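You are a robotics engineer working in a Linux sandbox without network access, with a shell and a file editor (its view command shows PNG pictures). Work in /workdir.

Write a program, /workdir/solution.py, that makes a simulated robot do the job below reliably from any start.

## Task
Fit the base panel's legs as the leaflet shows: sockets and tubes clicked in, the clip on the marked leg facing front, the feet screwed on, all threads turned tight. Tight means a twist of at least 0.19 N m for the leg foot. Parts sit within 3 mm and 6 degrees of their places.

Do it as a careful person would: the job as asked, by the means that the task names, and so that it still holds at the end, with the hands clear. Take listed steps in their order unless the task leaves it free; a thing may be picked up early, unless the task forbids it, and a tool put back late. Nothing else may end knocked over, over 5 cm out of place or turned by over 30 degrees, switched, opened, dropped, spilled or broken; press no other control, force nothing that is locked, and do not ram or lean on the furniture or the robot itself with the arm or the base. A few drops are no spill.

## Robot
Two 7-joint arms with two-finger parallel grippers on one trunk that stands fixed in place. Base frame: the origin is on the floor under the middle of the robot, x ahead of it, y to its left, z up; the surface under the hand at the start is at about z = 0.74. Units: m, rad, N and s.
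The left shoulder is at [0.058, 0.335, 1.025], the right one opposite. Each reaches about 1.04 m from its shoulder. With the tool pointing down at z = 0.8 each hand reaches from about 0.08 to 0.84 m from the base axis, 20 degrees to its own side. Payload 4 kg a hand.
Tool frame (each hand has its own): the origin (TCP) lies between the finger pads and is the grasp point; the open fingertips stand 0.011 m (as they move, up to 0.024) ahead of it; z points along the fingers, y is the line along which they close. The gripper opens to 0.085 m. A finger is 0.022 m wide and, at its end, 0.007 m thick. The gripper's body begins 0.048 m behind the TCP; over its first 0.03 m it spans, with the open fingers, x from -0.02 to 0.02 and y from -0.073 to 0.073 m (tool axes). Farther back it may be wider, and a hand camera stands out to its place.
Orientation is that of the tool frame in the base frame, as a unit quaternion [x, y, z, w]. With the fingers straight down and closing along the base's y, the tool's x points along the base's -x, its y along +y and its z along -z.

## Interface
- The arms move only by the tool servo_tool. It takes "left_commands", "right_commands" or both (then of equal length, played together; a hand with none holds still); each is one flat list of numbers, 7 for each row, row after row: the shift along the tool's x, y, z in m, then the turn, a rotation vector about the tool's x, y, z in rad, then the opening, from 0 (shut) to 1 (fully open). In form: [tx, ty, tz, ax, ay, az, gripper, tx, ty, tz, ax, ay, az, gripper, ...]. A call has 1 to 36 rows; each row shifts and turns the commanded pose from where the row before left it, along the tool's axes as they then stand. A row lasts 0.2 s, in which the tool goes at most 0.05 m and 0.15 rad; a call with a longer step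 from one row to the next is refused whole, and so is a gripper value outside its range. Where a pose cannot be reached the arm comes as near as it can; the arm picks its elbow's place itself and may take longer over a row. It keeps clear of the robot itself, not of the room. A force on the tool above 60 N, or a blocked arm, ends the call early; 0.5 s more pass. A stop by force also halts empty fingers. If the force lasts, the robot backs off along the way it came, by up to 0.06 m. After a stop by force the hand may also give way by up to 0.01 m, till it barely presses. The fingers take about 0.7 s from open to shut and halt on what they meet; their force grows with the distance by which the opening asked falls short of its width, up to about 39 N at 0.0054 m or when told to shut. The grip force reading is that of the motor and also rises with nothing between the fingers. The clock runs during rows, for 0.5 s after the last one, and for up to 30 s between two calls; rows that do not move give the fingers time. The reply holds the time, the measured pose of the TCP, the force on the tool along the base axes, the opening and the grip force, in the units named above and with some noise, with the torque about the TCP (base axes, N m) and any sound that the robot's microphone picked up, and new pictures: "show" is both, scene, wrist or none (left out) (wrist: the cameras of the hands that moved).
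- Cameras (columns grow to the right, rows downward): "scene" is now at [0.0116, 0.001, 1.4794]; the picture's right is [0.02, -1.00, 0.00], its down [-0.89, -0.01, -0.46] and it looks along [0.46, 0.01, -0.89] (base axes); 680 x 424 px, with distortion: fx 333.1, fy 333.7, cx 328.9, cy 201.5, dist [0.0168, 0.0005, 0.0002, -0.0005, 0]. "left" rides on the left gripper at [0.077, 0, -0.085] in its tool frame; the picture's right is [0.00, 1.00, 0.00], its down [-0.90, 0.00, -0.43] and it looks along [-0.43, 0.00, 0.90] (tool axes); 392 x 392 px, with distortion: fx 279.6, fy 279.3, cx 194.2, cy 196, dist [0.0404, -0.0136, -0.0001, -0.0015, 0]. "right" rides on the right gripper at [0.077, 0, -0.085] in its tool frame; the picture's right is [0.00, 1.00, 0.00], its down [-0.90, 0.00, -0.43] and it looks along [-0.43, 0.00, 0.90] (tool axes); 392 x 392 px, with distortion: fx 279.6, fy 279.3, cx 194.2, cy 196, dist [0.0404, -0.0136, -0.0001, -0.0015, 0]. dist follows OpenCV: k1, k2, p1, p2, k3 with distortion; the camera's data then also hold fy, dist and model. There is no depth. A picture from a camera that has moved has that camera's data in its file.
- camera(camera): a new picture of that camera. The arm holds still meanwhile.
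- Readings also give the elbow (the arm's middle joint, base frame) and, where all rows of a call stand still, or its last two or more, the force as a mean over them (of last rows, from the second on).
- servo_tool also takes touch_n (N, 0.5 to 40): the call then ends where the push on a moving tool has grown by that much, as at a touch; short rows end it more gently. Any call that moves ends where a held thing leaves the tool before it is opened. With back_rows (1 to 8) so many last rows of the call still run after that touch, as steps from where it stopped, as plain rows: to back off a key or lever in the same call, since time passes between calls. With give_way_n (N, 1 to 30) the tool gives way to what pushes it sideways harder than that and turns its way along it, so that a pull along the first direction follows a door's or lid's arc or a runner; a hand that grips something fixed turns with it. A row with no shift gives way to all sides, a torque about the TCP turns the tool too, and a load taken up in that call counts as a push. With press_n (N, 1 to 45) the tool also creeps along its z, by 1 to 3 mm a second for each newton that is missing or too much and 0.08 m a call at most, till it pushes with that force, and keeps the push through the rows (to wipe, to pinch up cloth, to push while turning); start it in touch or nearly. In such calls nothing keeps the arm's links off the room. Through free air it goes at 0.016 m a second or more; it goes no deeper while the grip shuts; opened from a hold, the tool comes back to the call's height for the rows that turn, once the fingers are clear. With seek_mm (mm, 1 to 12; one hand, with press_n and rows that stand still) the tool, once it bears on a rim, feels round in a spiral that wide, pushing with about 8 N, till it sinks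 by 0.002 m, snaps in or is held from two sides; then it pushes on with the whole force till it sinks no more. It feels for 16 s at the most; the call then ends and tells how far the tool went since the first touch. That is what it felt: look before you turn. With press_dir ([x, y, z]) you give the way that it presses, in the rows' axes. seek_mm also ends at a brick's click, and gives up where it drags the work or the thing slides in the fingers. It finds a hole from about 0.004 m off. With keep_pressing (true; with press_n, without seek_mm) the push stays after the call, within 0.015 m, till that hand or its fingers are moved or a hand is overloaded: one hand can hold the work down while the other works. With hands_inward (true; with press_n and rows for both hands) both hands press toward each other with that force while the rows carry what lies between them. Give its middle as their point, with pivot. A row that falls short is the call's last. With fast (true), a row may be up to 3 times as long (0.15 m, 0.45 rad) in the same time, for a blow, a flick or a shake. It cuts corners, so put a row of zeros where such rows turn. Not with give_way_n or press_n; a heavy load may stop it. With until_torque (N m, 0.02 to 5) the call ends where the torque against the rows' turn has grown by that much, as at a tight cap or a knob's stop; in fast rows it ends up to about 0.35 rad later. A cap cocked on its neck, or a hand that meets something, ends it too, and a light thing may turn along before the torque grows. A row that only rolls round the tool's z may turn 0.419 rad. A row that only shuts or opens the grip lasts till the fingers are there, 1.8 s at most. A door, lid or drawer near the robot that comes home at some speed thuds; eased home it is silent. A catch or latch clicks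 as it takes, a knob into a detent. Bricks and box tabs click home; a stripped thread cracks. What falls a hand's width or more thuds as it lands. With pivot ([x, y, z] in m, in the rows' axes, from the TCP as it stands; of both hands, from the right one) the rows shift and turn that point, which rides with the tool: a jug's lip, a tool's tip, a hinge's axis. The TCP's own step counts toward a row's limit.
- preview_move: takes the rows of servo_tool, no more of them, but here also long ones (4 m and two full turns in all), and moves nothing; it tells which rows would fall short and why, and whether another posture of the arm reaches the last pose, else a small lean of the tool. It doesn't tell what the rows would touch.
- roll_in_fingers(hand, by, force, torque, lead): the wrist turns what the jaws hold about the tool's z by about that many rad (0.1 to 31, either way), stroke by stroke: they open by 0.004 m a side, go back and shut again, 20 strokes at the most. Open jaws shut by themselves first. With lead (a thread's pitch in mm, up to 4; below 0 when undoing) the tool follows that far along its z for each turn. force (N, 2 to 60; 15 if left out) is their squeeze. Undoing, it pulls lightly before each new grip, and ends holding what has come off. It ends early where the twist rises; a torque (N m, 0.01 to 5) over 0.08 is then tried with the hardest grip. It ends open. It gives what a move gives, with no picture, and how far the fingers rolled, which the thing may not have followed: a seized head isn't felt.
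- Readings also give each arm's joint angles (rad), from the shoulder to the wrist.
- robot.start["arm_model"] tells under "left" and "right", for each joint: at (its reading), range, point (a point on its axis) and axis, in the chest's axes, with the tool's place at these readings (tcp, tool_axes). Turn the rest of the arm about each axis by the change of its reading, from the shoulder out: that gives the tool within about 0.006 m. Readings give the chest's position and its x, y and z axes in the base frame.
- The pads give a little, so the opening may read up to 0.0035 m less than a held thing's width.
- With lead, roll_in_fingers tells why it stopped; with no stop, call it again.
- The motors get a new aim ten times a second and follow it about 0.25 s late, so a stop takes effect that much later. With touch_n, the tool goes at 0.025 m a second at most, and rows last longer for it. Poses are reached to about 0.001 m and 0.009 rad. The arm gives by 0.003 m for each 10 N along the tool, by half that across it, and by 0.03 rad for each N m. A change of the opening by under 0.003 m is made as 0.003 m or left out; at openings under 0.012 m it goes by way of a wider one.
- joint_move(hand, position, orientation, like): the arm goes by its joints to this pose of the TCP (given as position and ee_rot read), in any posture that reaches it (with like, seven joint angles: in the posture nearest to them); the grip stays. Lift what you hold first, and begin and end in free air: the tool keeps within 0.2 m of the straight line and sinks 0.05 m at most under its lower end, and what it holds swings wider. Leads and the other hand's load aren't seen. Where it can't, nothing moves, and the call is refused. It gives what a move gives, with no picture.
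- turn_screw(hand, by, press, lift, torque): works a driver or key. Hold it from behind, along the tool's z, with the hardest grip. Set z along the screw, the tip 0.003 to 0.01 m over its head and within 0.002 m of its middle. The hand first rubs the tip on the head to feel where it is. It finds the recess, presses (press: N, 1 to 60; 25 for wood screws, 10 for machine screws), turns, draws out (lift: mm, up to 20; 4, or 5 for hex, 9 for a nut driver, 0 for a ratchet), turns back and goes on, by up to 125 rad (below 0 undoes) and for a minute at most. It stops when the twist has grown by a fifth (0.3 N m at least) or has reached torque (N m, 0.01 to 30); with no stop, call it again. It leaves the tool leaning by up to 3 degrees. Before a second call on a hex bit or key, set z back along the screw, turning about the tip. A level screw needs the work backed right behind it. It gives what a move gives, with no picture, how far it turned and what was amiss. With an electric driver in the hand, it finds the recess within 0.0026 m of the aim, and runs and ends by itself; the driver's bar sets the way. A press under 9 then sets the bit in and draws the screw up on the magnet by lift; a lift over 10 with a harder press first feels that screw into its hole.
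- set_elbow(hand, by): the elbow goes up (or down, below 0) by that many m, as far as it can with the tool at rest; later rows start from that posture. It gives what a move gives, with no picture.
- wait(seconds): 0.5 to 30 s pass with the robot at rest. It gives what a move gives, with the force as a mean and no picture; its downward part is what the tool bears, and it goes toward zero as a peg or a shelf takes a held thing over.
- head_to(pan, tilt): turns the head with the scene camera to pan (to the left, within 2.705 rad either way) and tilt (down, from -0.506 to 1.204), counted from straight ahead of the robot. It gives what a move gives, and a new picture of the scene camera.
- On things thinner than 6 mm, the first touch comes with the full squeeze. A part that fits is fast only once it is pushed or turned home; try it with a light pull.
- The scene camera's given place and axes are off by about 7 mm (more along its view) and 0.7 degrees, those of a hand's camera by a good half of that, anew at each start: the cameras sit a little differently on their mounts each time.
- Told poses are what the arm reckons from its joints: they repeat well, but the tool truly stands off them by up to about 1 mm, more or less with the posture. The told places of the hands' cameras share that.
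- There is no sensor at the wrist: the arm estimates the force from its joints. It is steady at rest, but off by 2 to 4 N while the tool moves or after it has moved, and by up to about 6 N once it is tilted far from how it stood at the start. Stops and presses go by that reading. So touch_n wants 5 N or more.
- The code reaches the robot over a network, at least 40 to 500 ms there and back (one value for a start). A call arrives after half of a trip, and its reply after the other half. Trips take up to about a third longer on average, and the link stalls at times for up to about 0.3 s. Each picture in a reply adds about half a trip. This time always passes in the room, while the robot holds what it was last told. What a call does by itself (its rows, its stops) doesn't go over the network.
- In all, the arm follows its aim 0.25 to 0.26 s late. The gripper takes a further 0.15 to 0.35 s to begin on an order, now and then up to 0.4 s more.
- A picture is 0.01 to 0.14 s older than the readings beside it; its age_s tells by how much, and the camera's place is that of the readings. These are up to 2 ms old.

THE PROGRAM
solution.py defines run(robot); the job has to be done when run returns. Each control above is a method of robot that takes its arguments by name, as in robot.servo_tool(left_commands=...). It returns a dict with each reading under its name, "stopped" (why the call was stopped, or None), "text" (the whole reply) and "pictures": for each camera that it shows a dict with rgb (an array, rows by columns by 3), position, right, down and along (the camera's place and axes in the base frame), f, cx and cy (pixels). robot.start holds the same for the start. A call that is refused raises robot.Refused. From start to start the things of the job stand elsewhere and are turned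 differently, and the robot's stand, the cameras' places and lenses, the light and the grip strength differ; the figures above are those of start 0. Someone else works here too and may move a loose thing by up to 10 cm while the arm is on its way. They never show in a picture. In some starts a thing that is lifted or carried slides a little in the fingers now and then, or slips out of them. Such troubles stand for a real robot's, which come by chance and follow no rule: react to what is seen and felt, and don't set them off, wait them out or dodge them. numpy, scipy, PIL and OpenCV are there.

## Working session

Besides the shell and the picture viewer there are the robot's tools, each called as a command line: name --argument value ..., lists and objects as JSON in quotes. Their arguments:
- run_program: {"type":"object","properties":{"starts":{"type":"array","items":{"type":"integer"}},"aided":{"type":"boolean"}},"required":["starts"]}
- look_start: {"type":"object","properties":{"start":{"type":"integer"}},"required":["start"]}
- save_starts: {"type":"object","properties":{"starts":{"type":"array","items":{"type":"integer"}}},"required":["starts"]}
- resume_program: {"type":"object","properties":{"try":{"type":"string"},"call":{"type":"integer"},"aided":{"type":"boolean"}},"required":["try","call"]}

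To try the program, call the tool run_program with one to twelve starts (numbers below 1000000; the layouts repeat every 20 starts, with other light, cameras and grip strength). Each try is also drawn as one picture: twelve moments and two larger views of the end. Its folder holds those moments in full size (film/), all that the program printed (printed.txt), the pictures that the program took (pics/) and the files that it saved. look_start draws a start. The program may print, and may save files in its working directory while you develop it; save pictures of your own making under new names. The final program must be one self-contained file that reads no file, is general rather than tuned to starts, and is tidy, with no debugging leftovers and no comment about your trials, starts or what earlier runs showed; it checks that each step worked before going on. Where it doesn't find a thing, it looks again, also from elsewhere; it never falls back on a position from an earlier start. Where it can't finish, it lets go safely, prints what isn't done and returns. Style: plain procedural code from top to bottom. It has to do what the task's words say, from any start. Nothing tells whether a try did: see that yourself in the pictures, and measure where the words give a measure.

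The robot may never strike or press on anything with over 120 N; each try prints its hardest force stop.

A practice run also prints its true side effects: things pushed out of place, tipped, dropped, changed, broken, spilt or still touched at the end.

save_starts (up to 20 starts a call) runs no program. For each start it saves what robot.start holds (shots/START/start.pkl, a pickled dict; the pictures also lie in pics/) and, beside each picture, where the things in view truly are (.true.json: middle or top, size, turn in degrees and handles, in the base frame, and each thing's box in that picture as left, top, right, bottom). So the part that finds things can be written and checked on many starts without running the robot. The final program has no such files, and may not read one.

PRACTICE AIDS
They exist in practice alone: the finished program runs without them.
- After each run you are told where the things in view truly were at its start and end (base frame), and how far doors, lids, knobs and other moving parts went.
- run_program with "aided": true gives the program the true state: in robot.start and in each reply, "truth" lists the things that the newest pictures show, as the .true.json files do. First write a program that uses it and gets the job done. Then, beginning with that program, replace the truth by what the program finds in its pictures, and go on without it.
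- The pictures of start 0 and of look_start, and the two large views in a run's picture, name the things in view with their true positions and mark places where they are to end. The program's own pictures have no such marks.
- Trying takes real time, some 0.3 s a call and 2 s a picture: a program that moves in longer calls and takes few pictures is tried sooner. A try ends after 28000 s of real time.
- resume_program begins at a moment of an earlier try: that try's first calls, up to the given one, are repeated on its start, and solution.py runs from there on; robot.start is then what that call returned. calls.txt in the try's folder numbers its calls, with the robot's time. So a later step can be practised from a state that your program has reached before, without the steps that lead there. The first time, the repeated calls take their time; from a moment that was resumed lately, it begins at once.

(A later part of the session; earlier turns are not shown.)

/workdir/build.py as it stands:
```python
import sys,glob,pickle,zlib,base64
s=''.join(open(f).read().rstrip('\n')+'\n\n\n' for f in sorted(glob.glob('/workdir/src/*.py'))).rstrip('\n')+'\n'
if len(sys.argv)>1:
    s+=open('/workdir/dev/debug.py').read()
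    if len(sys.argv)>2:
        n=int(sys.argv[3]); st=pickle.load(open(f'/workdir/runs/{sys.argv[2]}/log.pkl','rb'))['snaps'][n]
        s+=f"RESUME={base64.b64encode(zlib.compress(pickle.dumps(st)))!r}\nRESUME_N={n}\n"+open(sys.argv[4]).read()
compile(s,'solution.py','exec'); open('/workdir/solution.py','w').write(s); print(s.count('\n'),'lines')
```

```bash
cd /workdir && cp solution.py dev/solution_058.py && sed -n 1,700p solution.py
```

```text
"""Fits the legs of a base panel: sockets, tubes, clip and feet, in the leaflet's order.

Every part has its own frame, with the origin at the end that goes in first and z along its axis,
pointing up once the part is fitted. Poses are 4 x 4 matrices in the base frame, lengths are in m.
"""
import itertools
from contextlib import suppress
from functools import partial

import cv2
import numpy as np
from numpy.lib.stride_tricks import sliding_window_view
from numpy.linalg import inv, norm
from scipy.ndimage import gaussian_filter1d, map_coordinates
from scipy.spatial.transform import Rotation

SIDE = {"left": 1, "right": -1}
UP = np.array([0.0, 0.0, 1.0])
DOWN = np.diag([-1.0, 1.0, -1.0])

# All that the program knows of the robot and the table; run() fills it.
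state = {}


class Setback(Exception):
    """A step has not worked; the job goes on after a new look at the table."""


# ---------------------------------------------------------------- geometry

def unit(vector):
    vector = np.asarray(vector, float)
    return vector / np.maximum(norm(vector, axis=-1, keepdims=True), 1e-12)


def turn(vector):
    return Rotation.from_rotvec(vector).as_matrix()


def rotvec(matrix):
    return Rotation.from_matrix(matrix).as_rotvec()


def frame(rot=np.eye(3), pos=(0, 0, 0)):
    rot, pos = np.asarray(rot, float), np.asarray(pos, float)
    pose = np.zeros(np.broadcast_shapes(rot.shape[:-2], pos.shape[:-1]) + (4, 4))
    pose[..., :3, :3], pose[..., :3, 3], pose[..., 3, 3] = rot, pos, 1
    return pose


def shift(x=0.0, y=0.0, z=0.0):
    return frame(pos=(x, y, z))


def spin(angle):
    return frame(turn(np.multiply.outer(angle, UP)))


def pitch(angle):
    return frame(turn(np.multiply.outer(angle, [0.0, 1.0, 0.0])))


def apply(pose, points):
    return np.asarray(points) @ np.swapaxes(pose[..., :3, :3], -1, -2) + pose[..., None, :3, 3]


def nudge(pose, step, centre):
    """The pose shifted by step[:3] and turned about the centre by step[3:]."""
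    rot = cv2.Rodrigues(np.array(step[3:], float))[0]
    return frame(rot, centre + step[:3] - rot @ centre) @ pose


def heading(pose):
    return np.arctan2(pose[1, 0], pose[0, 0])


def tilt(pose):
    return np.arccos(np.clip(pose[2, 2], -1, 1))


def slant(tools):
    """How far the fingers point away from straight down."""
    return np.arccos(np.clip(-tools[..., 2, 2], -1, 1))


def apart(first, second):
    """The distance and the angle between two poses."""
    step = inv(first) @ second
    return norm(step[..., :3, 3], axis=-1), norm(rotvec(step[..., :3, :3]), axis=-1)


def wrap(angle, period=2 * np.pi):
    return (angle + period / 2) % period - period / 2


def disc(radius, z, x=0.0, y=0.0):
    angle = np.linspace(0, 2 * np.pi, 48, endpoint=False)
    return np.c_[x + radius * np.cos(angle), y + radius * np.sin(angle), np.full(48, z)]


def lathe(*profile):
    return np.vstack([disc(radius, z) for radius, z in profile])


def block(xs, ys, zs):
    return np.array(list(itertools.product(xs, ys, zs)), float)


# ---------------------------------------------------------------- the things

PANEL_HALF = np.array([0.182, 0.14])
PANEL_THICKNESS = 0.018
LEGS = [np.array([x, y, 0.0]) for y in (0.09, -0.09) for x in (-0.135, 0.135)]
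PEG_X = 0.016
ARROW = np.array([[-0.022, -0.11, 0], [0.022, -0.11, 0], [0, -0.134, 0]])
LABEL = block((-0.055, 0.055), (-0.01, 0.05), (0,))
PANEL_RIM = np.array([p for p in block(np.linspace(-1, 1, 9), np.linspace(-1, 1, 7), (0,)) if np.abs(p).max() == 1])

RIB = np.vstack([block((-half, half), (-0.001, 0.001), (z,)) for half, z in ((0.0335, 0.004), (0.021, 0.017))])
PEGS = [lathe((0.0047, -0.01), (0.0047, 0)) + (x, 0, 0) for x in (-PEG_X, PEG_X)]

# Each part as convex solids.
SOLIDS = {
    "socket": [block((-0.028, 0.028), (-0.028, 0.028), (0, 0.0038)), lathe((0.021, 0.004), (0.021, 0.027)),
               apply(spin(np.pi / 4), RIB), apply(spin(-np.pi / 4), RIB)] + PEGS,
    "tube": [lathe((0.015, 0), (0.0161, 0.001), (0.0161, 0.099), (0.015, 0.1))],
    "clip": [lathe((0.0204, 0), (0.0204, 0.018)), block((-0.007, 0.007), (-0.037, -0.019), (0, 0.018)),
             block((-0.022, 0.022), (-0.0399, -0.0362), (0, 0.022))],
    "foot": [lathe((0.009, 0.0005), (0.0103, 0.003), (0.0103, 0.022)), lathe((0.0175, 0.022), (0.0175, 0.042)),
             lathe((0.017, 0.041), (0.029, 0.0438), (0.029, 0.047), (0.0285, 0.048))],
}
CLIP_BORE = 0.017
TINT = {"socket": "dark", "tube": "dark", "clip": "pale", "foot": "dark"}  # the picture layer that each part fills
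MIDDLE = {"socket": (0, 0, 0.011), "tube": (0, 0, 0.05), "clip": (0, -0.008, 0.01), "foot": (0, 0, 0.03)}
SEAT_HEIGHT = {"socket": 0.0, "tube": 0.005, "clip": 0.028, "foot": 0.083}
ENTRY_HEIGHT = {"socket": 0.002, "tube": 0.002, "clip": 0.0, "foot": 0.016}  # over the seat, till it is made fast
THREAD_LEAD = 0.004 / (2 * np.pi)
COUNT = {"socket": 4, "tube": 4, "clip": 1, "foot": 4}

# The ways a part comes to rest: its roll and pitch, the headings that look different (degrees), and
# how readily that way is believed.
RESTS = {
    "socket": [(0, 0, range(0, 90, 10), 1), (180, 0, range(0, 90, 15), 0.85),
               (105, 0, range(0, 360, 20), 0.85), (22, 0, range(0, 360, 20), 0.85)],
    "tube": [(0, 0, [0], 1), (0, 90, range(0, 180, 12), 1)],
    "clip": [(0, 0, range(0, 360, 15), 1)],
    "foot": [(0, 0, [0], 1), (0, 180, [0], 0.9), (0, 67, range(0, 360, 20), 1)],
}

BOARD_HALF = 0.078
BOARD_PITCH = 0.085
BOARD_HOLES = block((-0.5, 0.5), (-0.5, 0.5), (0,)) * BOARD_PITCH
LEAFLET_FACE = np.array([[x, y, z] for x, z in ((-0.0965, 0), (0, 0.265)) for y in (-0.21, 0.21)])


def faces_of(kind, pose=np.eye(4)):
    """What outlines a part in a picture: pairs of a picture layer and the solids that stand out in it."""
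    if kind != "clip":
        return [("black", SOLIDS[kind])]
    if abs(pose[2, 2]) < 0.6:
        return [("pale", SOLIDS[kind])]
    pick = np.max if pose[2, 2] > 0 else np.min
    tops = [solid[solid[:, 2] == pick(solid[:, 2])] for solid in SOLIDS["clip"]]
    return [("white", tops), ("not white", [disc(CLIP_BORE, tops[0][0, 2])])]


def panel_faces():
    holes = [disc(0.005, 0, leg[0] + x, leg[1]) for leg in LEGS for x in (-PEG_X, PEG_X)]
    return [("white", [PANEL_RIM * np.r_[PANEL_HALF, 0]]), ("white", [LABEL]), ("not white", [ARROW]), ("black", holes)]


def fingertip(width):
    """How far the fingertips stand ahead of the grasp point at this opening."""
    return np.interp(width, (0, 0.033, 0.042, 0.058, 0.072, 0.085), (0.024, 0.023, 0.022, 0.019, 0.0155, 0.011))


def finger_solids(width):
    y, z = width / 2, fingertip(width)
    pad = block((-0.011, 0.011), (y, y + 0.0075), (z - 0.0375, z))
    link = np.vstack([block((-0.008, 0.008), (y + 0.004, y + 0.009), (z - 0.006,)),
                      block((-0.0135, 0.0135), (y, y + 0.015), (z - 0.035,)),
                      block((-0.02, 0.02), (y - 0.004, y + 0.016), (z - 0.05,))])
    knuckle = np.vstack([block((-0.02, 0.02), (y, y + 0.016), (z - 0.04,)),
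                         block((-0.02, 0.02), (0.012, y + 0.025), (-0.06,))])
    return [solid * (1, side, 1) for solid in (pad, link, knuckle) for side in (1, -1)]


# ---------------------------------------------------------------- pictures

WOOD = np.array([1.0, 0.862, 0.658], np.float32)
WORK_AREA = np.array([[0.08, -0.76], [1.0, 0.76]])


def ramp(value, zero, one):
    return np.clip((value - zero) / (one - zero), 0, 1)


def make_view(name, picture, tool=None, width=None):
    """A picture made ready for measuring: undistorted, balanced in colour and with the fingers masked."""
    lens = np.array([[picture["f"], 0, picture["cx"]], [0, picture.get("fy", picture["f"]), picture["cy"]], [0, 0, 1]])
    height, columns = picture["rgb"].shape[:2]
    maps = cv2.initUndistortRectifyMap(lens, np.array(picture.get("dist", [0.0] * 5), float), None, lens,
                                       (columns, height), cv2.CV_32FC1)
    rgb = cv2.remap(picture["rgb"].astype(np.float32), *maps, cv2.INTER_CUBIC, borderMode=cv2.BORDER_REPLICATE)
    rgb = cv2.GaussianBlur(rgb, (0, 0), 0.6)
    axes = Rotation.from_matrix(np.transpose([picture["right"], picture["down"], picture["along"]])).as_matrix()
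    view = dict(name=name, lens=lens, told=frame(axes, picture["position"]), size=(height, columns),
                tool=tool, width=width)
    view["hidden"] = (maps[0] < 2) | (maps[0] > columns - 3) | (maps[1] < 2) | (maps[1] > height - 3)
    if tool is not None:
        view["hidden"] |= silhouette(view, finger_solids(width), tool, 3 if name in state["mounts"] else 12)

    pixels = rgb[~view["hidden"]][::7]
    if name not in state["casts"]:
        warmth = pixels @ (1, 1, -2)
        wood = np.median(pixels[warmth > 0.6 * np.percentile(warmth, 95)], axis=0)
        state["casts"][name] = wood / wood[0] / WOOD
    pixels = pixels / state["casts"][name]
    lit = pixels[pixels[:, 0] > 0.55 * np.percentile(pixels[:, 0], 90)]
    gain = np.median(np.where(lit[:, 2] > 0.85 * lit[:, 0], lit[:, 0] / 0.85, lit[:, 0]))
    red, green, blue = cv2.split(rgb / (state["casts"][name] * gain).astype(np.float32))
    dark = ramp(red + 1.5 * np.maximum(red - blue, 0), 0.72, 0.52)
    view.update({"red": red, "green": green, "blue": blue, "dark": dark,
                 "pale": ramp((blue + 0.03) / (red + 0.03), 0.74, 0.9) * (1 - dark),
                 "black": -(red + green) / 2, "white": blue, "not white": -blue})
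    return view


def camera_pose(view):
    return view["told"] @ state["mounts"].get(view["name"], np.eye(4))


def pinhole(view, points):
    return points[..., :2] / np.maximum(points[..., 2:], 0.01) * view["lens"].diagonal()[:2] + view["lens"][:2, 2]


def project(view, points):
    return pinhole(view, apply(inv(camera_pose(view)), points))


def unproject(view, pixels, height):
    """Where the rays through these pixels meet a level plane."""
    flat = (np.asarray(pixels, float) - view["lens"][:2, 2]) / view["lens"].diagonal()[:2]
    pose = camera_pose(view)
    rays = np.concatenate([flat, np.ones_like(flat[..., :1])], axis=-1) @ pose[:3, :3].T
    return pose[:3, 3] + rays * (height - pose[2, 3]) / np.minimum(rays[..., 2:], -1e-3)


def sample(layer, pixels, outside=0.0, order=1):
    layer = layer.view(np.uint8) if layer.dtype == bool else layer
    return map_coordinates(layer, [pixels[..., 1], pixels[..., 0]], order=order, cval=outside)


def is_hidden(view, pixels):
    return sample(view["hidden"], pixels, outside=1, order=0) > 0


def fill_hulls(size, clouds):
    mask = np.zeros(size, np.uint8)
    for cloud in clouds:
        cv2.fillConvexPoly(mask, cv2.convexHull(np.round(np.clip(cloud, -5000, 5000) * 8).astype(np.int32)), 1, shift=3)
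    return mask


def widen(mask, margin):
    kernel = cv2.getStructuringElement(cv2.MORPH_ELLIPSE, (2 * margin + 1, 2 * margin + 1))
    return cv2.dilate(mask.astype(np.uint8), kernel) > 0


def silhouette(view, solids, pose, margin=0):
    relative = inv(camera_pose(view)) @ pose
    clouds = [apply(relative, solid) for solid in solids]
    return widen(fill_hulls(view["size"], [pinhole(view, c) for c in clouds if c[:, 2].max() > 0.03]), margin)


def masked(view, mask):
    return dict(view, hidden=view["hidden"] | mask)


def top_view(view, height, cell, layers):
    """The view as its camera would see it if it looked straight down, with cells of this size at that height."""
    eye = camera_pose(view)[:3, 3]
    focal = (eye[2] - height) / cell
    column, row = (eye[0] - WORK_AREA[0, 0]) / cell, (WORK_AREA[1, 1] - eye[1]) / cell
    lens = np.array([[focal, 0, column], [0, focal, row], [0, 0, 1]])
    size = tuple(((WORK_AREA[1] - WORK_AREA[0]) / cell).astype(int)[::-1])
    top = dict(name=None, lens=lens, told=frame(np.diag([1.0, -1.0, -1.0]), eye), size=size)
    pixels = project(view, unproject(top, np.dstack(np.indices(size)[::-1]), height))
    top.update({layer: sample(view[layer], pixels) for layer in layers}, hidden=is_hidden(view, pixels))
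    return top


def blobs(mask):
    """Middle and pixel count of each patch of a mask."""
    _, _, stats, middles = cv2.connectedComponentsWithStats(mask.astype(np.uint8))
    return list(zip(middles[1:], stats[1:, cv2.CC_STAT_AREA]))


# ---------------------------------------------------------------- fitting outlines to edges

def outline(view, solids, relative):
    """Points on the visible outline of the solids (their own frame), with outward normals in the picture."""
    points, normals, clouds = [], [], []
    for solid in solids:
        solid = solid[apply(relative, solid)[:, 2] > 0.03]
        if len(solid) < 3:
            continue
        cloud = pinhole(view, apply(relative, solid))
        clouds.append(cloud)
        hull = cv2.convexHull(cloud.astype(np.float32), returnPoints=False).ravel()
        after = np.roll(hull, -1)
        sides = cloud[after] - cloud[hull]
        lengths = norm(sides, axis=1)
        ends = np.cumsum(lengths)
        stride = min(np.clip(ends[-1] / 250, 2.5, 12), ends[-1] / 12)
        marks = np.arange(stride / 2, ends[-1], stride)
        side = np.searchsorted(ends, marks)
        share = 1 - (ends[side] - marks) / lengths[side]
        points.append(solid[hull[side]] + share[:, None] * (solid[after[side]] - solid[hull[side]]))
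        normals.append(unit(sides[side]) @ ((0, -1), (1, 0)))
    if not points:
        return np.zeros((0, 3)), np.zeros((0, 2))
    points, normals = np.vstack(points), np.vstack(normals)
    pixels = pinhole(view, apply(relative, points))
    keep = ~(is_hidden(view, pixels + 2 * normals) | is_hidden(view, pixels - normals))
    if len(solids) > 1:
        keep &= sample(fill_hulls(view["size"], clouds), pixels + 2 * normals, order=0) == 0
    return points[keep], normals[keep]


def find_edges(view, layer, pixels, normals, reach):
    """For each outline point, how far along its normal the layer falls off, and how clear that edge is."""
    offsets = np.arange(-reach - 2, reach + 2.01, 0.5)
    probes = pixels[:, None] + offsets[:, None] * normals[:, None]
    image = view["dark"] * 0.5 + view["black"] * 0.3 if layer == "black" and reach > 3 else view[layer]
    slope = -2 * gaussian_filter1d(sample(image, probes), 1.2, axis=1, order=1, mode="nearest")
    peaks = (slope[:, 1:-1] >= slope[:, :-2]) & (slope[:, 1:-1] >= slope[:, 2:]) & ~is_hidden(view, probes[:, 1:-1])
    merit = peaks * np.minimum(slope[:, 1:-1], 0.2) * np.exp(-(offsets[1:-1] / (reach + 0.5)) ** 2)
    best, rows = merit.argmax(axis=1) + 1, np.arange(len(pixels))
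    before, at, after = slope[rows, best - 1], slope[rows, best], slope[rows, best + 1]
    fine = np.clip(0.5 * (after - before) / np.maximum(2 * at - before - after, 1e-6), -1, 1)
    return offsets[best] + 0.5 * fine, ramp(at, 0.015, 0.06) * (np.abs(offsets[best]) <= reach)


def fit_outlines(sightings, spread, reaches):
    """Finds the steps that lay outlines on the edges in pictures.

    A sighting is a view, faces and a function that gives their pose in that camera from the steps. spread
< truncated lines 349-422 >
...hat fit.
    """
    names = sorted({view["name"] for view in views})
    panel, mounts = state["panel"], {name: state["mounts"].get(name, np.eye(4)) for name in names}

    def mount(steps, name):
        return mounts[name] @ nudge(np.eye(4), steps[6 + 6 * names.index(name):][:6], np.zeros(3))

    def panel_seen(steps, view, number):
        slack = shift(*steps[6 + 6 * len(names) + 3 * number:][:3])
        return inv(slack @ view["told"] @ mount(steps, view["name"])) @ nudge(panel, steps[:6], panel[:3, 3])

    def tool_seen(steps, view):
        return inv(view["told"] @ mount(steps, view["name"])) @ view["tool"]

    sightings = [(view, panel_faces(), partial(panel_seen, view=view, number=n)) for n, view in enumerate(views)]
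    for view in views:
        if view["tool"] is not None:
            pad = block((-0.0095, 0.0095), view["width"] / 2 + np.array([-0.0005, 0.0077]), (-0.028, 0.0092))
            bare = dict(view, hidden=np.zeros(view["size"], bool))
            sightings.append((bare, [("black", [pad, pad * (1, -1, 1)])], partial(tool_seen, view=view)))
    spread = [0.02, 0.02, 0.01, 0, 0, 0.05] + ([0.005] * 3 + [0.008] * 3) * len(names) + [0.0004] * 3 * len(views)
    steps, _, _ = fit_outlines(sightings[:len(views)], spread, (24, 16, 10, 6, 3))
    panel, mounts = nudge(panel, steps[:6], panel[:3, 3]), {name: mount(steps, name) for name in names}
    steps, share, _ = fit_outlines(sightings, spread, (6, 4, 3, 2, 1.5))
    state["mounts"].update({name: mount(steps, name) for name in names})
    state["panel"] = nudge(panel, steps[:6], panel[:3, 3])
    state["table"] = state["panel"][2, 3] - PANEL_THICKNESS
    return share


def marked_leg(views):
    """The leg beside the green dot, or None."""
    for view in views:
        green = (view["green"] > 1.3 * view["red"]) & (view["green"] > 1.2 * view["blue"]) & (view["green"] > 0.4)
        for middle, area in sorted(blobs(green & ~view["hidden"]), key=lambda blob: -blob[1]):
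            dot = apply(inv(state["panel"]), [unproject(view, middle, state["panel"][2, 3])])[0]
            if area > 8 and (np.abs(dot[:2]) < PANEL_HALF).all():
                return int(np.argmin(norm(np.array(LEGS) - dot, axis=1)))
    return None


# ---------------------------------------------------------------- boards, leaflet and carton

def box_solid(box):
    return block(*np.outer(box["half"], (-1, 1)))


def panel_box():
    return dict(pose=state["panel"] @ shift(z=-PANEL_THICKNESS / 2), half=np.r_[PANEL_HALF, PANEL_THICKNESS / 2])


def find_leaflet(view):
    """The leaflet's front face as a thick slab, or None."""
    def rim(margin):
        side = [[0, y * (0.21 + margin), z] for y in (-1, 1) for z in np.linspace(0.02, 0.2, 7)]
        return np.array(side + [[0, y, -margin] for y in np.linspace(-0.19, 0.19, 13)])

    lean = shift(x=LEAFLET_FACE[0, 0]) @ pitch(np.arctan2(-LEAFLET_FACE[0, 0], LEAFLET_FACE[2, 2]))
    pale = view["pale"] * ~silhouette(view, [box_solid(panel_box())], panel_box()["pose"], 2)
    places = block(np.arange(0.5, 1.0, 0.012), np.arange(-0.45, 0.45, 0.012), (state["table"],))
    best = (0.35, None)
    for angle in np.radians(np.arange(-40, 41, 4)):
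        inner, outer = (sample(pale, project(view, places[:, None] + apply(spin(angle) @ lean, rim(margin))))
                        for margin in (-0.01, 0.015))
        score = (inner - outer).mean(axis=1)
        if score.max() > best[0]:
            best = (score.max(), shift(*places[score.argmax()]) @ spin(angle))
    if best[1] is None:
        return None
    pose = fit_pose([view], [("white", [LEAFLET_FACE])], best[1], [0.01, 0.01, 0, 0, 0, 0.05], (6, 4, 2))[0]
    return dict(pose=pose @ lean @ shift(0.06, 0, 0.141), half=np.array([0.06, 0.21, 0.141]))


def find_table(view):
    """The wooden top that the panel lies on, as a box, and the cartons that stand on it."""
    cell = 0.005
    top = top_view(clear_of_furniture(view), state["table"], cell, ("red", "green", "blue"))
    places = unproject(top, np.dstack(np.indices(top["size"])[::-1]), state["table"])
    warm = (top["blue"] < 0.78 * top["red"]) & (top["red"] > 0.35) & ~top["hidden"]

    def areas(mask, size):
        thick = cv2.morphologyEx(mask.astype(np.uint8), cv2.MORPH_OPEN, np.ones((size, size)))
        count, labels = cv2.connectedComponents(thick)
        return [places[labels == label] for label in range(1, count)]

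    def bounds(low, high):
        return dict(pose=shift(*(low + high) / 2), half=(high - low) / 2)

    wood = np.vstack([patch for patch in areas(warm & (top["green"] > 0.81 * top["red"]) & (top["red"] > 0.6), 4)
                      if norm(patch - state["panel"][:3, 3], axis=1).min() < 0.25])
    table = bounds(wood.min(axis=0) - 0.1 * UP, wood.max(axis=0))
    on_table = (np.abs(places - table["pose"][:3, 3]) < table["half"] - 0.02)[..., :2].all(axis=-1)
    cardboard = warm & (top["green"] < 0.79 * top["red"]) & on_table & (places[..., 0] > 0.65)
    cartons = [bounds(patch.min(axis=0) - (0.005, 0.03, 0), patch.max(axis=0) + (0.1, 0.03, 0.2))
               for patch in areas(cardboard, 6) if len(patch) * cell ** 2 > 0.003]
    return table, cartons


def find_boards(view):
    """The square boards that the sockets and feet come on, each known by its four holes or the parts in them."""
    cell, height = 0.002, state["table"] + 0.025
    top = top_view(masked(clear_of_furniture(view), parts_mask(view, known_parts(), 2)), height, cell, ("red",))
    hollow = (top["red"] < 0.68 * cv2.medianBlur(np.uint8(np.clip(top["red"], 0, 2) * 100), 25) / 100) & ~top["hidden"]
    hollows = [(middle, area * cell ** 2) for middle, area in blobs(hollow)]
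    holes = [unproject(top, middle, height) for middle, area in hollows if 1.2e-4 < area < 7e-4]
    small = [unproject(top, middle, height - 0.013) for middle, area in hollows if 2e-5 < area <= 1.2e-4]
    upright = {kind: [middle_of(part) for part in loose_parts(kind) if tilt(part["pose"]) < 0.1] for kind in COUNT}
    sockets = upright["socket"] + [(a + b) / 2 for a, b in itertools.combinations(small, 2)
                                   if abs(norm(b - a) - 2 * PEG_X) < 0.005]
    spots = np.array(sockets + upright["foot"] + holes).reshape(-1, 3) * (1, 1, 0)
    options, boards = [], []
    for a, b in itertools.permutations(spots, 2):
        if abs(norm(b - a) - BOARD_PITCH) < 0.007 and covers(state["top"], a) and not covers(panel_box(), a):
            pose = shift(*(a + b) / 2) @ spin(np.arctan2(b[1] - a[1], b[0] - a[0])) @ shift(y=BOARD_PITCH / 2)
            gaps = norm(apply(pose, BOARD_HOLES)[:, None] - spots, axis=-1).min(axis=1)
            options.append((ramp(gaps, 0.015, 0).sum(), pose))
    for score, pose in sorted(options, key=lambda option: -option[0]):
        if score > 2.2 and all(norm((pose - board["pose"])[:2, 3]) > 2 * BOARD_HALF - 0.01 for board in boards):
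            board = dict(pose=pose, half=np.array([BOARD_HALF, BOARD_HALF, 0.0125]))
            if sum(covers(board, spot) for spot in sockets) > 1:
                board["half"][2] = 0.006
            boards.append(dict(board, pose=shift(z=state["table"] + board["half"][2]) @ pose))
    return boards + [old for old in state["boards"] if not any(covers(board, old["pose"][:3, 3]) for board in boards)]


def covers(box, point, margin=0):
    return (np.abs(apply(inv(box["pose"]), [point])[0, :2]) < box["half"][:2] + margin).all()


# ---------------------------------------------------------------- loose parts

CELL = 0.003
# How far a part may shift and turn in a fit, if it rests on a level top and if it may lean on something.
RESTING = (0.005, 0.005, 0.001, 0.005, 0.005, 0.15)
LEANING = (0.01, 0.01, 0.01, 0.3, 0.3, 0.3)


def middle_of(part):
    return apply(part["pose"], [MIDDLE[part["kind"]]])[0]


def spacing(part, other):
    return norm(middle_of(part) - middle_of(other))


def loose_parts(kind):
    return [part for part in state["loose"] if part["kind"] == kind]


def seat(kind, leg):
    """Where this kind of part sits on this leg when it is home."""
    return state["panel"] @ shift(*LEGS[leg] + SEAT_HEIGHT[kind] * UP)


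def fitted_parts():
    return [dict(kind=kind, leg=leg, pose=seat(kind, leg) @ offset) for (kind, leg), offset in state["fitted"].items()]


def known_parts():
    return state["loose"] + fitted_parts()


def parts_mask(view, parts, margin):
    mask = np.zeros(view["size"], bool)
    for part in parts:
        mask |= silhouette(view, SOLIDS[part["kind"]], part["pose"])
    return widen(mask, margin)


def supports(point):
    """The heights on which a part at this place may rest; a board's holes go nearly down to the table."""
    if covers(panel_box(), point):
        return [state["panel"][2, 3]]
    tops = [state["table"] + 2 * board["half"][2] for board in state["boards"] if covers(board, point)]
    return [state["table"] + 0.0025 * bool(tops)] + tops


def settle(kind, rot, point, support):
    """A part turned like this, with its middle over the point and its lowest corner on the support."""
    pose = frame(rot, point - rot @ MIDDLE[kind])
    return shift(z=support - apply(pose, np.vstack(SOLIDS[kind]))[:, 2].min()) @ pose


def clear_of(view, boxes):
    for box in boxes:
        view = masked(view, silhouette(view, [box_solid(box)], box["pose"], 2))
    return view


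def clear_of_furniture(view):
    return clear_of(view, state["furniture"])


def patches(top, layer, thickness):
    """The pixels in the middles of those patches in a layer of a top view that are thick enough to be a part."""
    depth = cv2.distanceTransform(((top[layer] > 0.5) & ~top["hidden"]).astype(np.uint8), cv2.DIST_L2, 5) * CELL
    depth[widen(depth > 0.045, round(0.045 / CELL))] = 0
    middles = []
    while depth.max() > thickness / 2:
        middles.append(cv2.minMaxLoc(depth)[3])
        cv2.circle(depth, middles[-1], round(0.03 / CELL), 0, -1)
    return middles


def black_guesses(top, pixel, kinds):
    """The resting parts whose silhouettes best match the dark patch at this pixel of a top view."""
    half, slack = 28, 12
    patch = dict(top, size=(2 * half + 1,) * 2, lens=top["lens"].copy())
    patch["lens"][:2, 2] -= np.array(pixel) - half
    seed = unproject(top, pixel, state["table"] + 0.025)
    rests, masks = [], []
    for kind, (level, support) in itertools.product(kinds, enumerate(supports(seed))):
        for roll, lean, headings, odds in RESTS[kind]:
            for rot in Rotation.from_euler("xyz", [(roll, lean, h) for h in headings], degrees=True).as_matrix():
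                height = middle_of(dict(kind=kind, pose=settle(kind, rot, seed, support)))[2]
                pose = settle(kind, rot, unproject(top, pixel, height), support)
                inside = silhouette(patch, SOLIDS[kind], pose)
                rests.append((kind, (roll, lean, level), pose, height, odds - 0.1 * level))
                masks.append([inside / inside.sum(), (widen(inside, 2) & ~inside) / (widen(inside, 2) & ~inside).sum()])
    masks = np.array(masks, np.float32).reshape(2 * len(rests), -1)
    total, seen = (sliding_window_view(np.pad(image, half + slack)[pixel[1]:, pixel[0]:], patch["size"])
                   [:2 * slack + 1, :2 * slack + 1].reshape(-1, masks.shape[1]).astype(np.float32) @ masks.T
                   for image in (top["dark"] * ~top["hidden"], ~top["hidden"]))
    means = (total + 0.4 * (1 - seen) ** 2) / (seen + (1 - seen) ** 2)
    scores = (means[:, 0::2] - means[:, 1::2]) * [rest[-1] for rest in rests]
    guesses = {}
    for number in np.argsort(-scores.max(axis=0)):
        kind, rest, pose, height, odds = rests[number]
        if scores[:, number].max() > max(0.4, scores.max() - 0.25) and len(guesses) < 5:
            offset = np.array(np.unravel_index(scores[:, number].argmax(), (2 * slack + 1,) * 2))[::-1] - slack
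            moved = shift(*unproject(top, pixel + offset, height) - unproject(top, pixel, height)) @ pose
            guesses.setdefault((kind, rest), dict(kind=kind, pose=moved, odds=odds))
    return list(guesses.values())


def clip_guesses(view, each=3):
    """Places where a bright ring with a neck and a plate shows; so many each for the table, panel and boards."""
    cell, guesses = 0.0015, []
    for box in [None, panel_box()] + state["boards"]:
        support = box["pose"][2, 3] + box["half"][2] if box else state["table"]
        top = top_view(masked(view, parts_mask(view, known_parts(), 0)), support + 0.019, cell, ("white",))
        image = np.where(top["hidden"], 0.6, np.maximum(top["white"], 0.5)).astype(np.float32)
        on_box = silhouette(top, [box_solid(box or panel_box())], (box or panel_box())["pose"])
        where = (~top["hidden"] & (on_box if box else ~on_box)).astype(np.uint8)
        patch = dict(name=None, size=(65, 65), told=frame(np.diag([1.0, -1.0, -1.0]), (0, 0, 10)),
                     lens=np.array([[10 / cell, 0, 32], [0, 10 / cell, 32], [0, 0, 1]]))
        options = []
        for turned in spin(np.radians(np.arange(0, 360, 15))):
            whole, bore = (silhouette(patch, solids, turned) for _, solids in faces_of("clip"))
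            bright, near = whole & ~bore, widen(whole, 4)
            kernel = bright / bright.sum() - (near & ~bright) / (near & ~bright).sum()
            _, score, _, best = cv2.minMaxLoc(cv2.filter2D(image, -1, kernel.astype(np.float32)), where)
            options.append((score, shift(*unproject(top, np.array(best), support + 0.019) - 0.019 * UP) @ turned))
        options.sort(key=lambda option: -option[0])
        guesses += [dict(kind="clip", pose=pose, odds=1) for score, pose in options[:each] if score > 0.06]
    return guesses


def carved_starts(kind, views, point):
    """Poses of every attitude about the middle of the black or pale thing that these views show near the point."""
    across = np.arange(-0.06, 0.061, 0.005)
    grid = block(point[0] + across, point[1] + across, state["table"] + across + 0.065)
    if kind == "clip":
        views = [clear_of(view, [panel_box()]) for view in views]
    pixels = [project(view, grid) for view in views]
    seen = np.array([~is_hidden(view, where) for view, where in zip(views, pixels)])
    shows = np.array([sample(view[TINT[kind]], where) > 0.5 for view, where in zip(views, pixels)])
    bulk = grid[(shows | ~seen).all(axis=0) & (seen.sum(axis=0) >= max(len(views) - 1, 2))]
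    rots = Rotation.create_group("I").as_matrix() @ turn((0.2, 0.3, 0))
    return list(frame(rots, np.median(bulk, axis=0) - rots @ MIDDLE[kind])) if len(bulk) > 60 else []


def clip_starts(views, point):
    """Level and leaning poses about the clips that these views suggest near the point."""
    guesses = [guess for view in views for guess in clip_guesses(view, 1) if norm(middle_of(guess) - point) < 0.05]
    steps = [np.zeros(6)] + [np.r_[0, 0, 0.01, lean] for lean in disc(0.4, 0)[::8]]
    return [nudge(guess["pose"], step, middle_of(guess)) for guess in guesses for step in steps]
```

```bash
cd /workdir && python build.py d
```

```text
2179 lines
```

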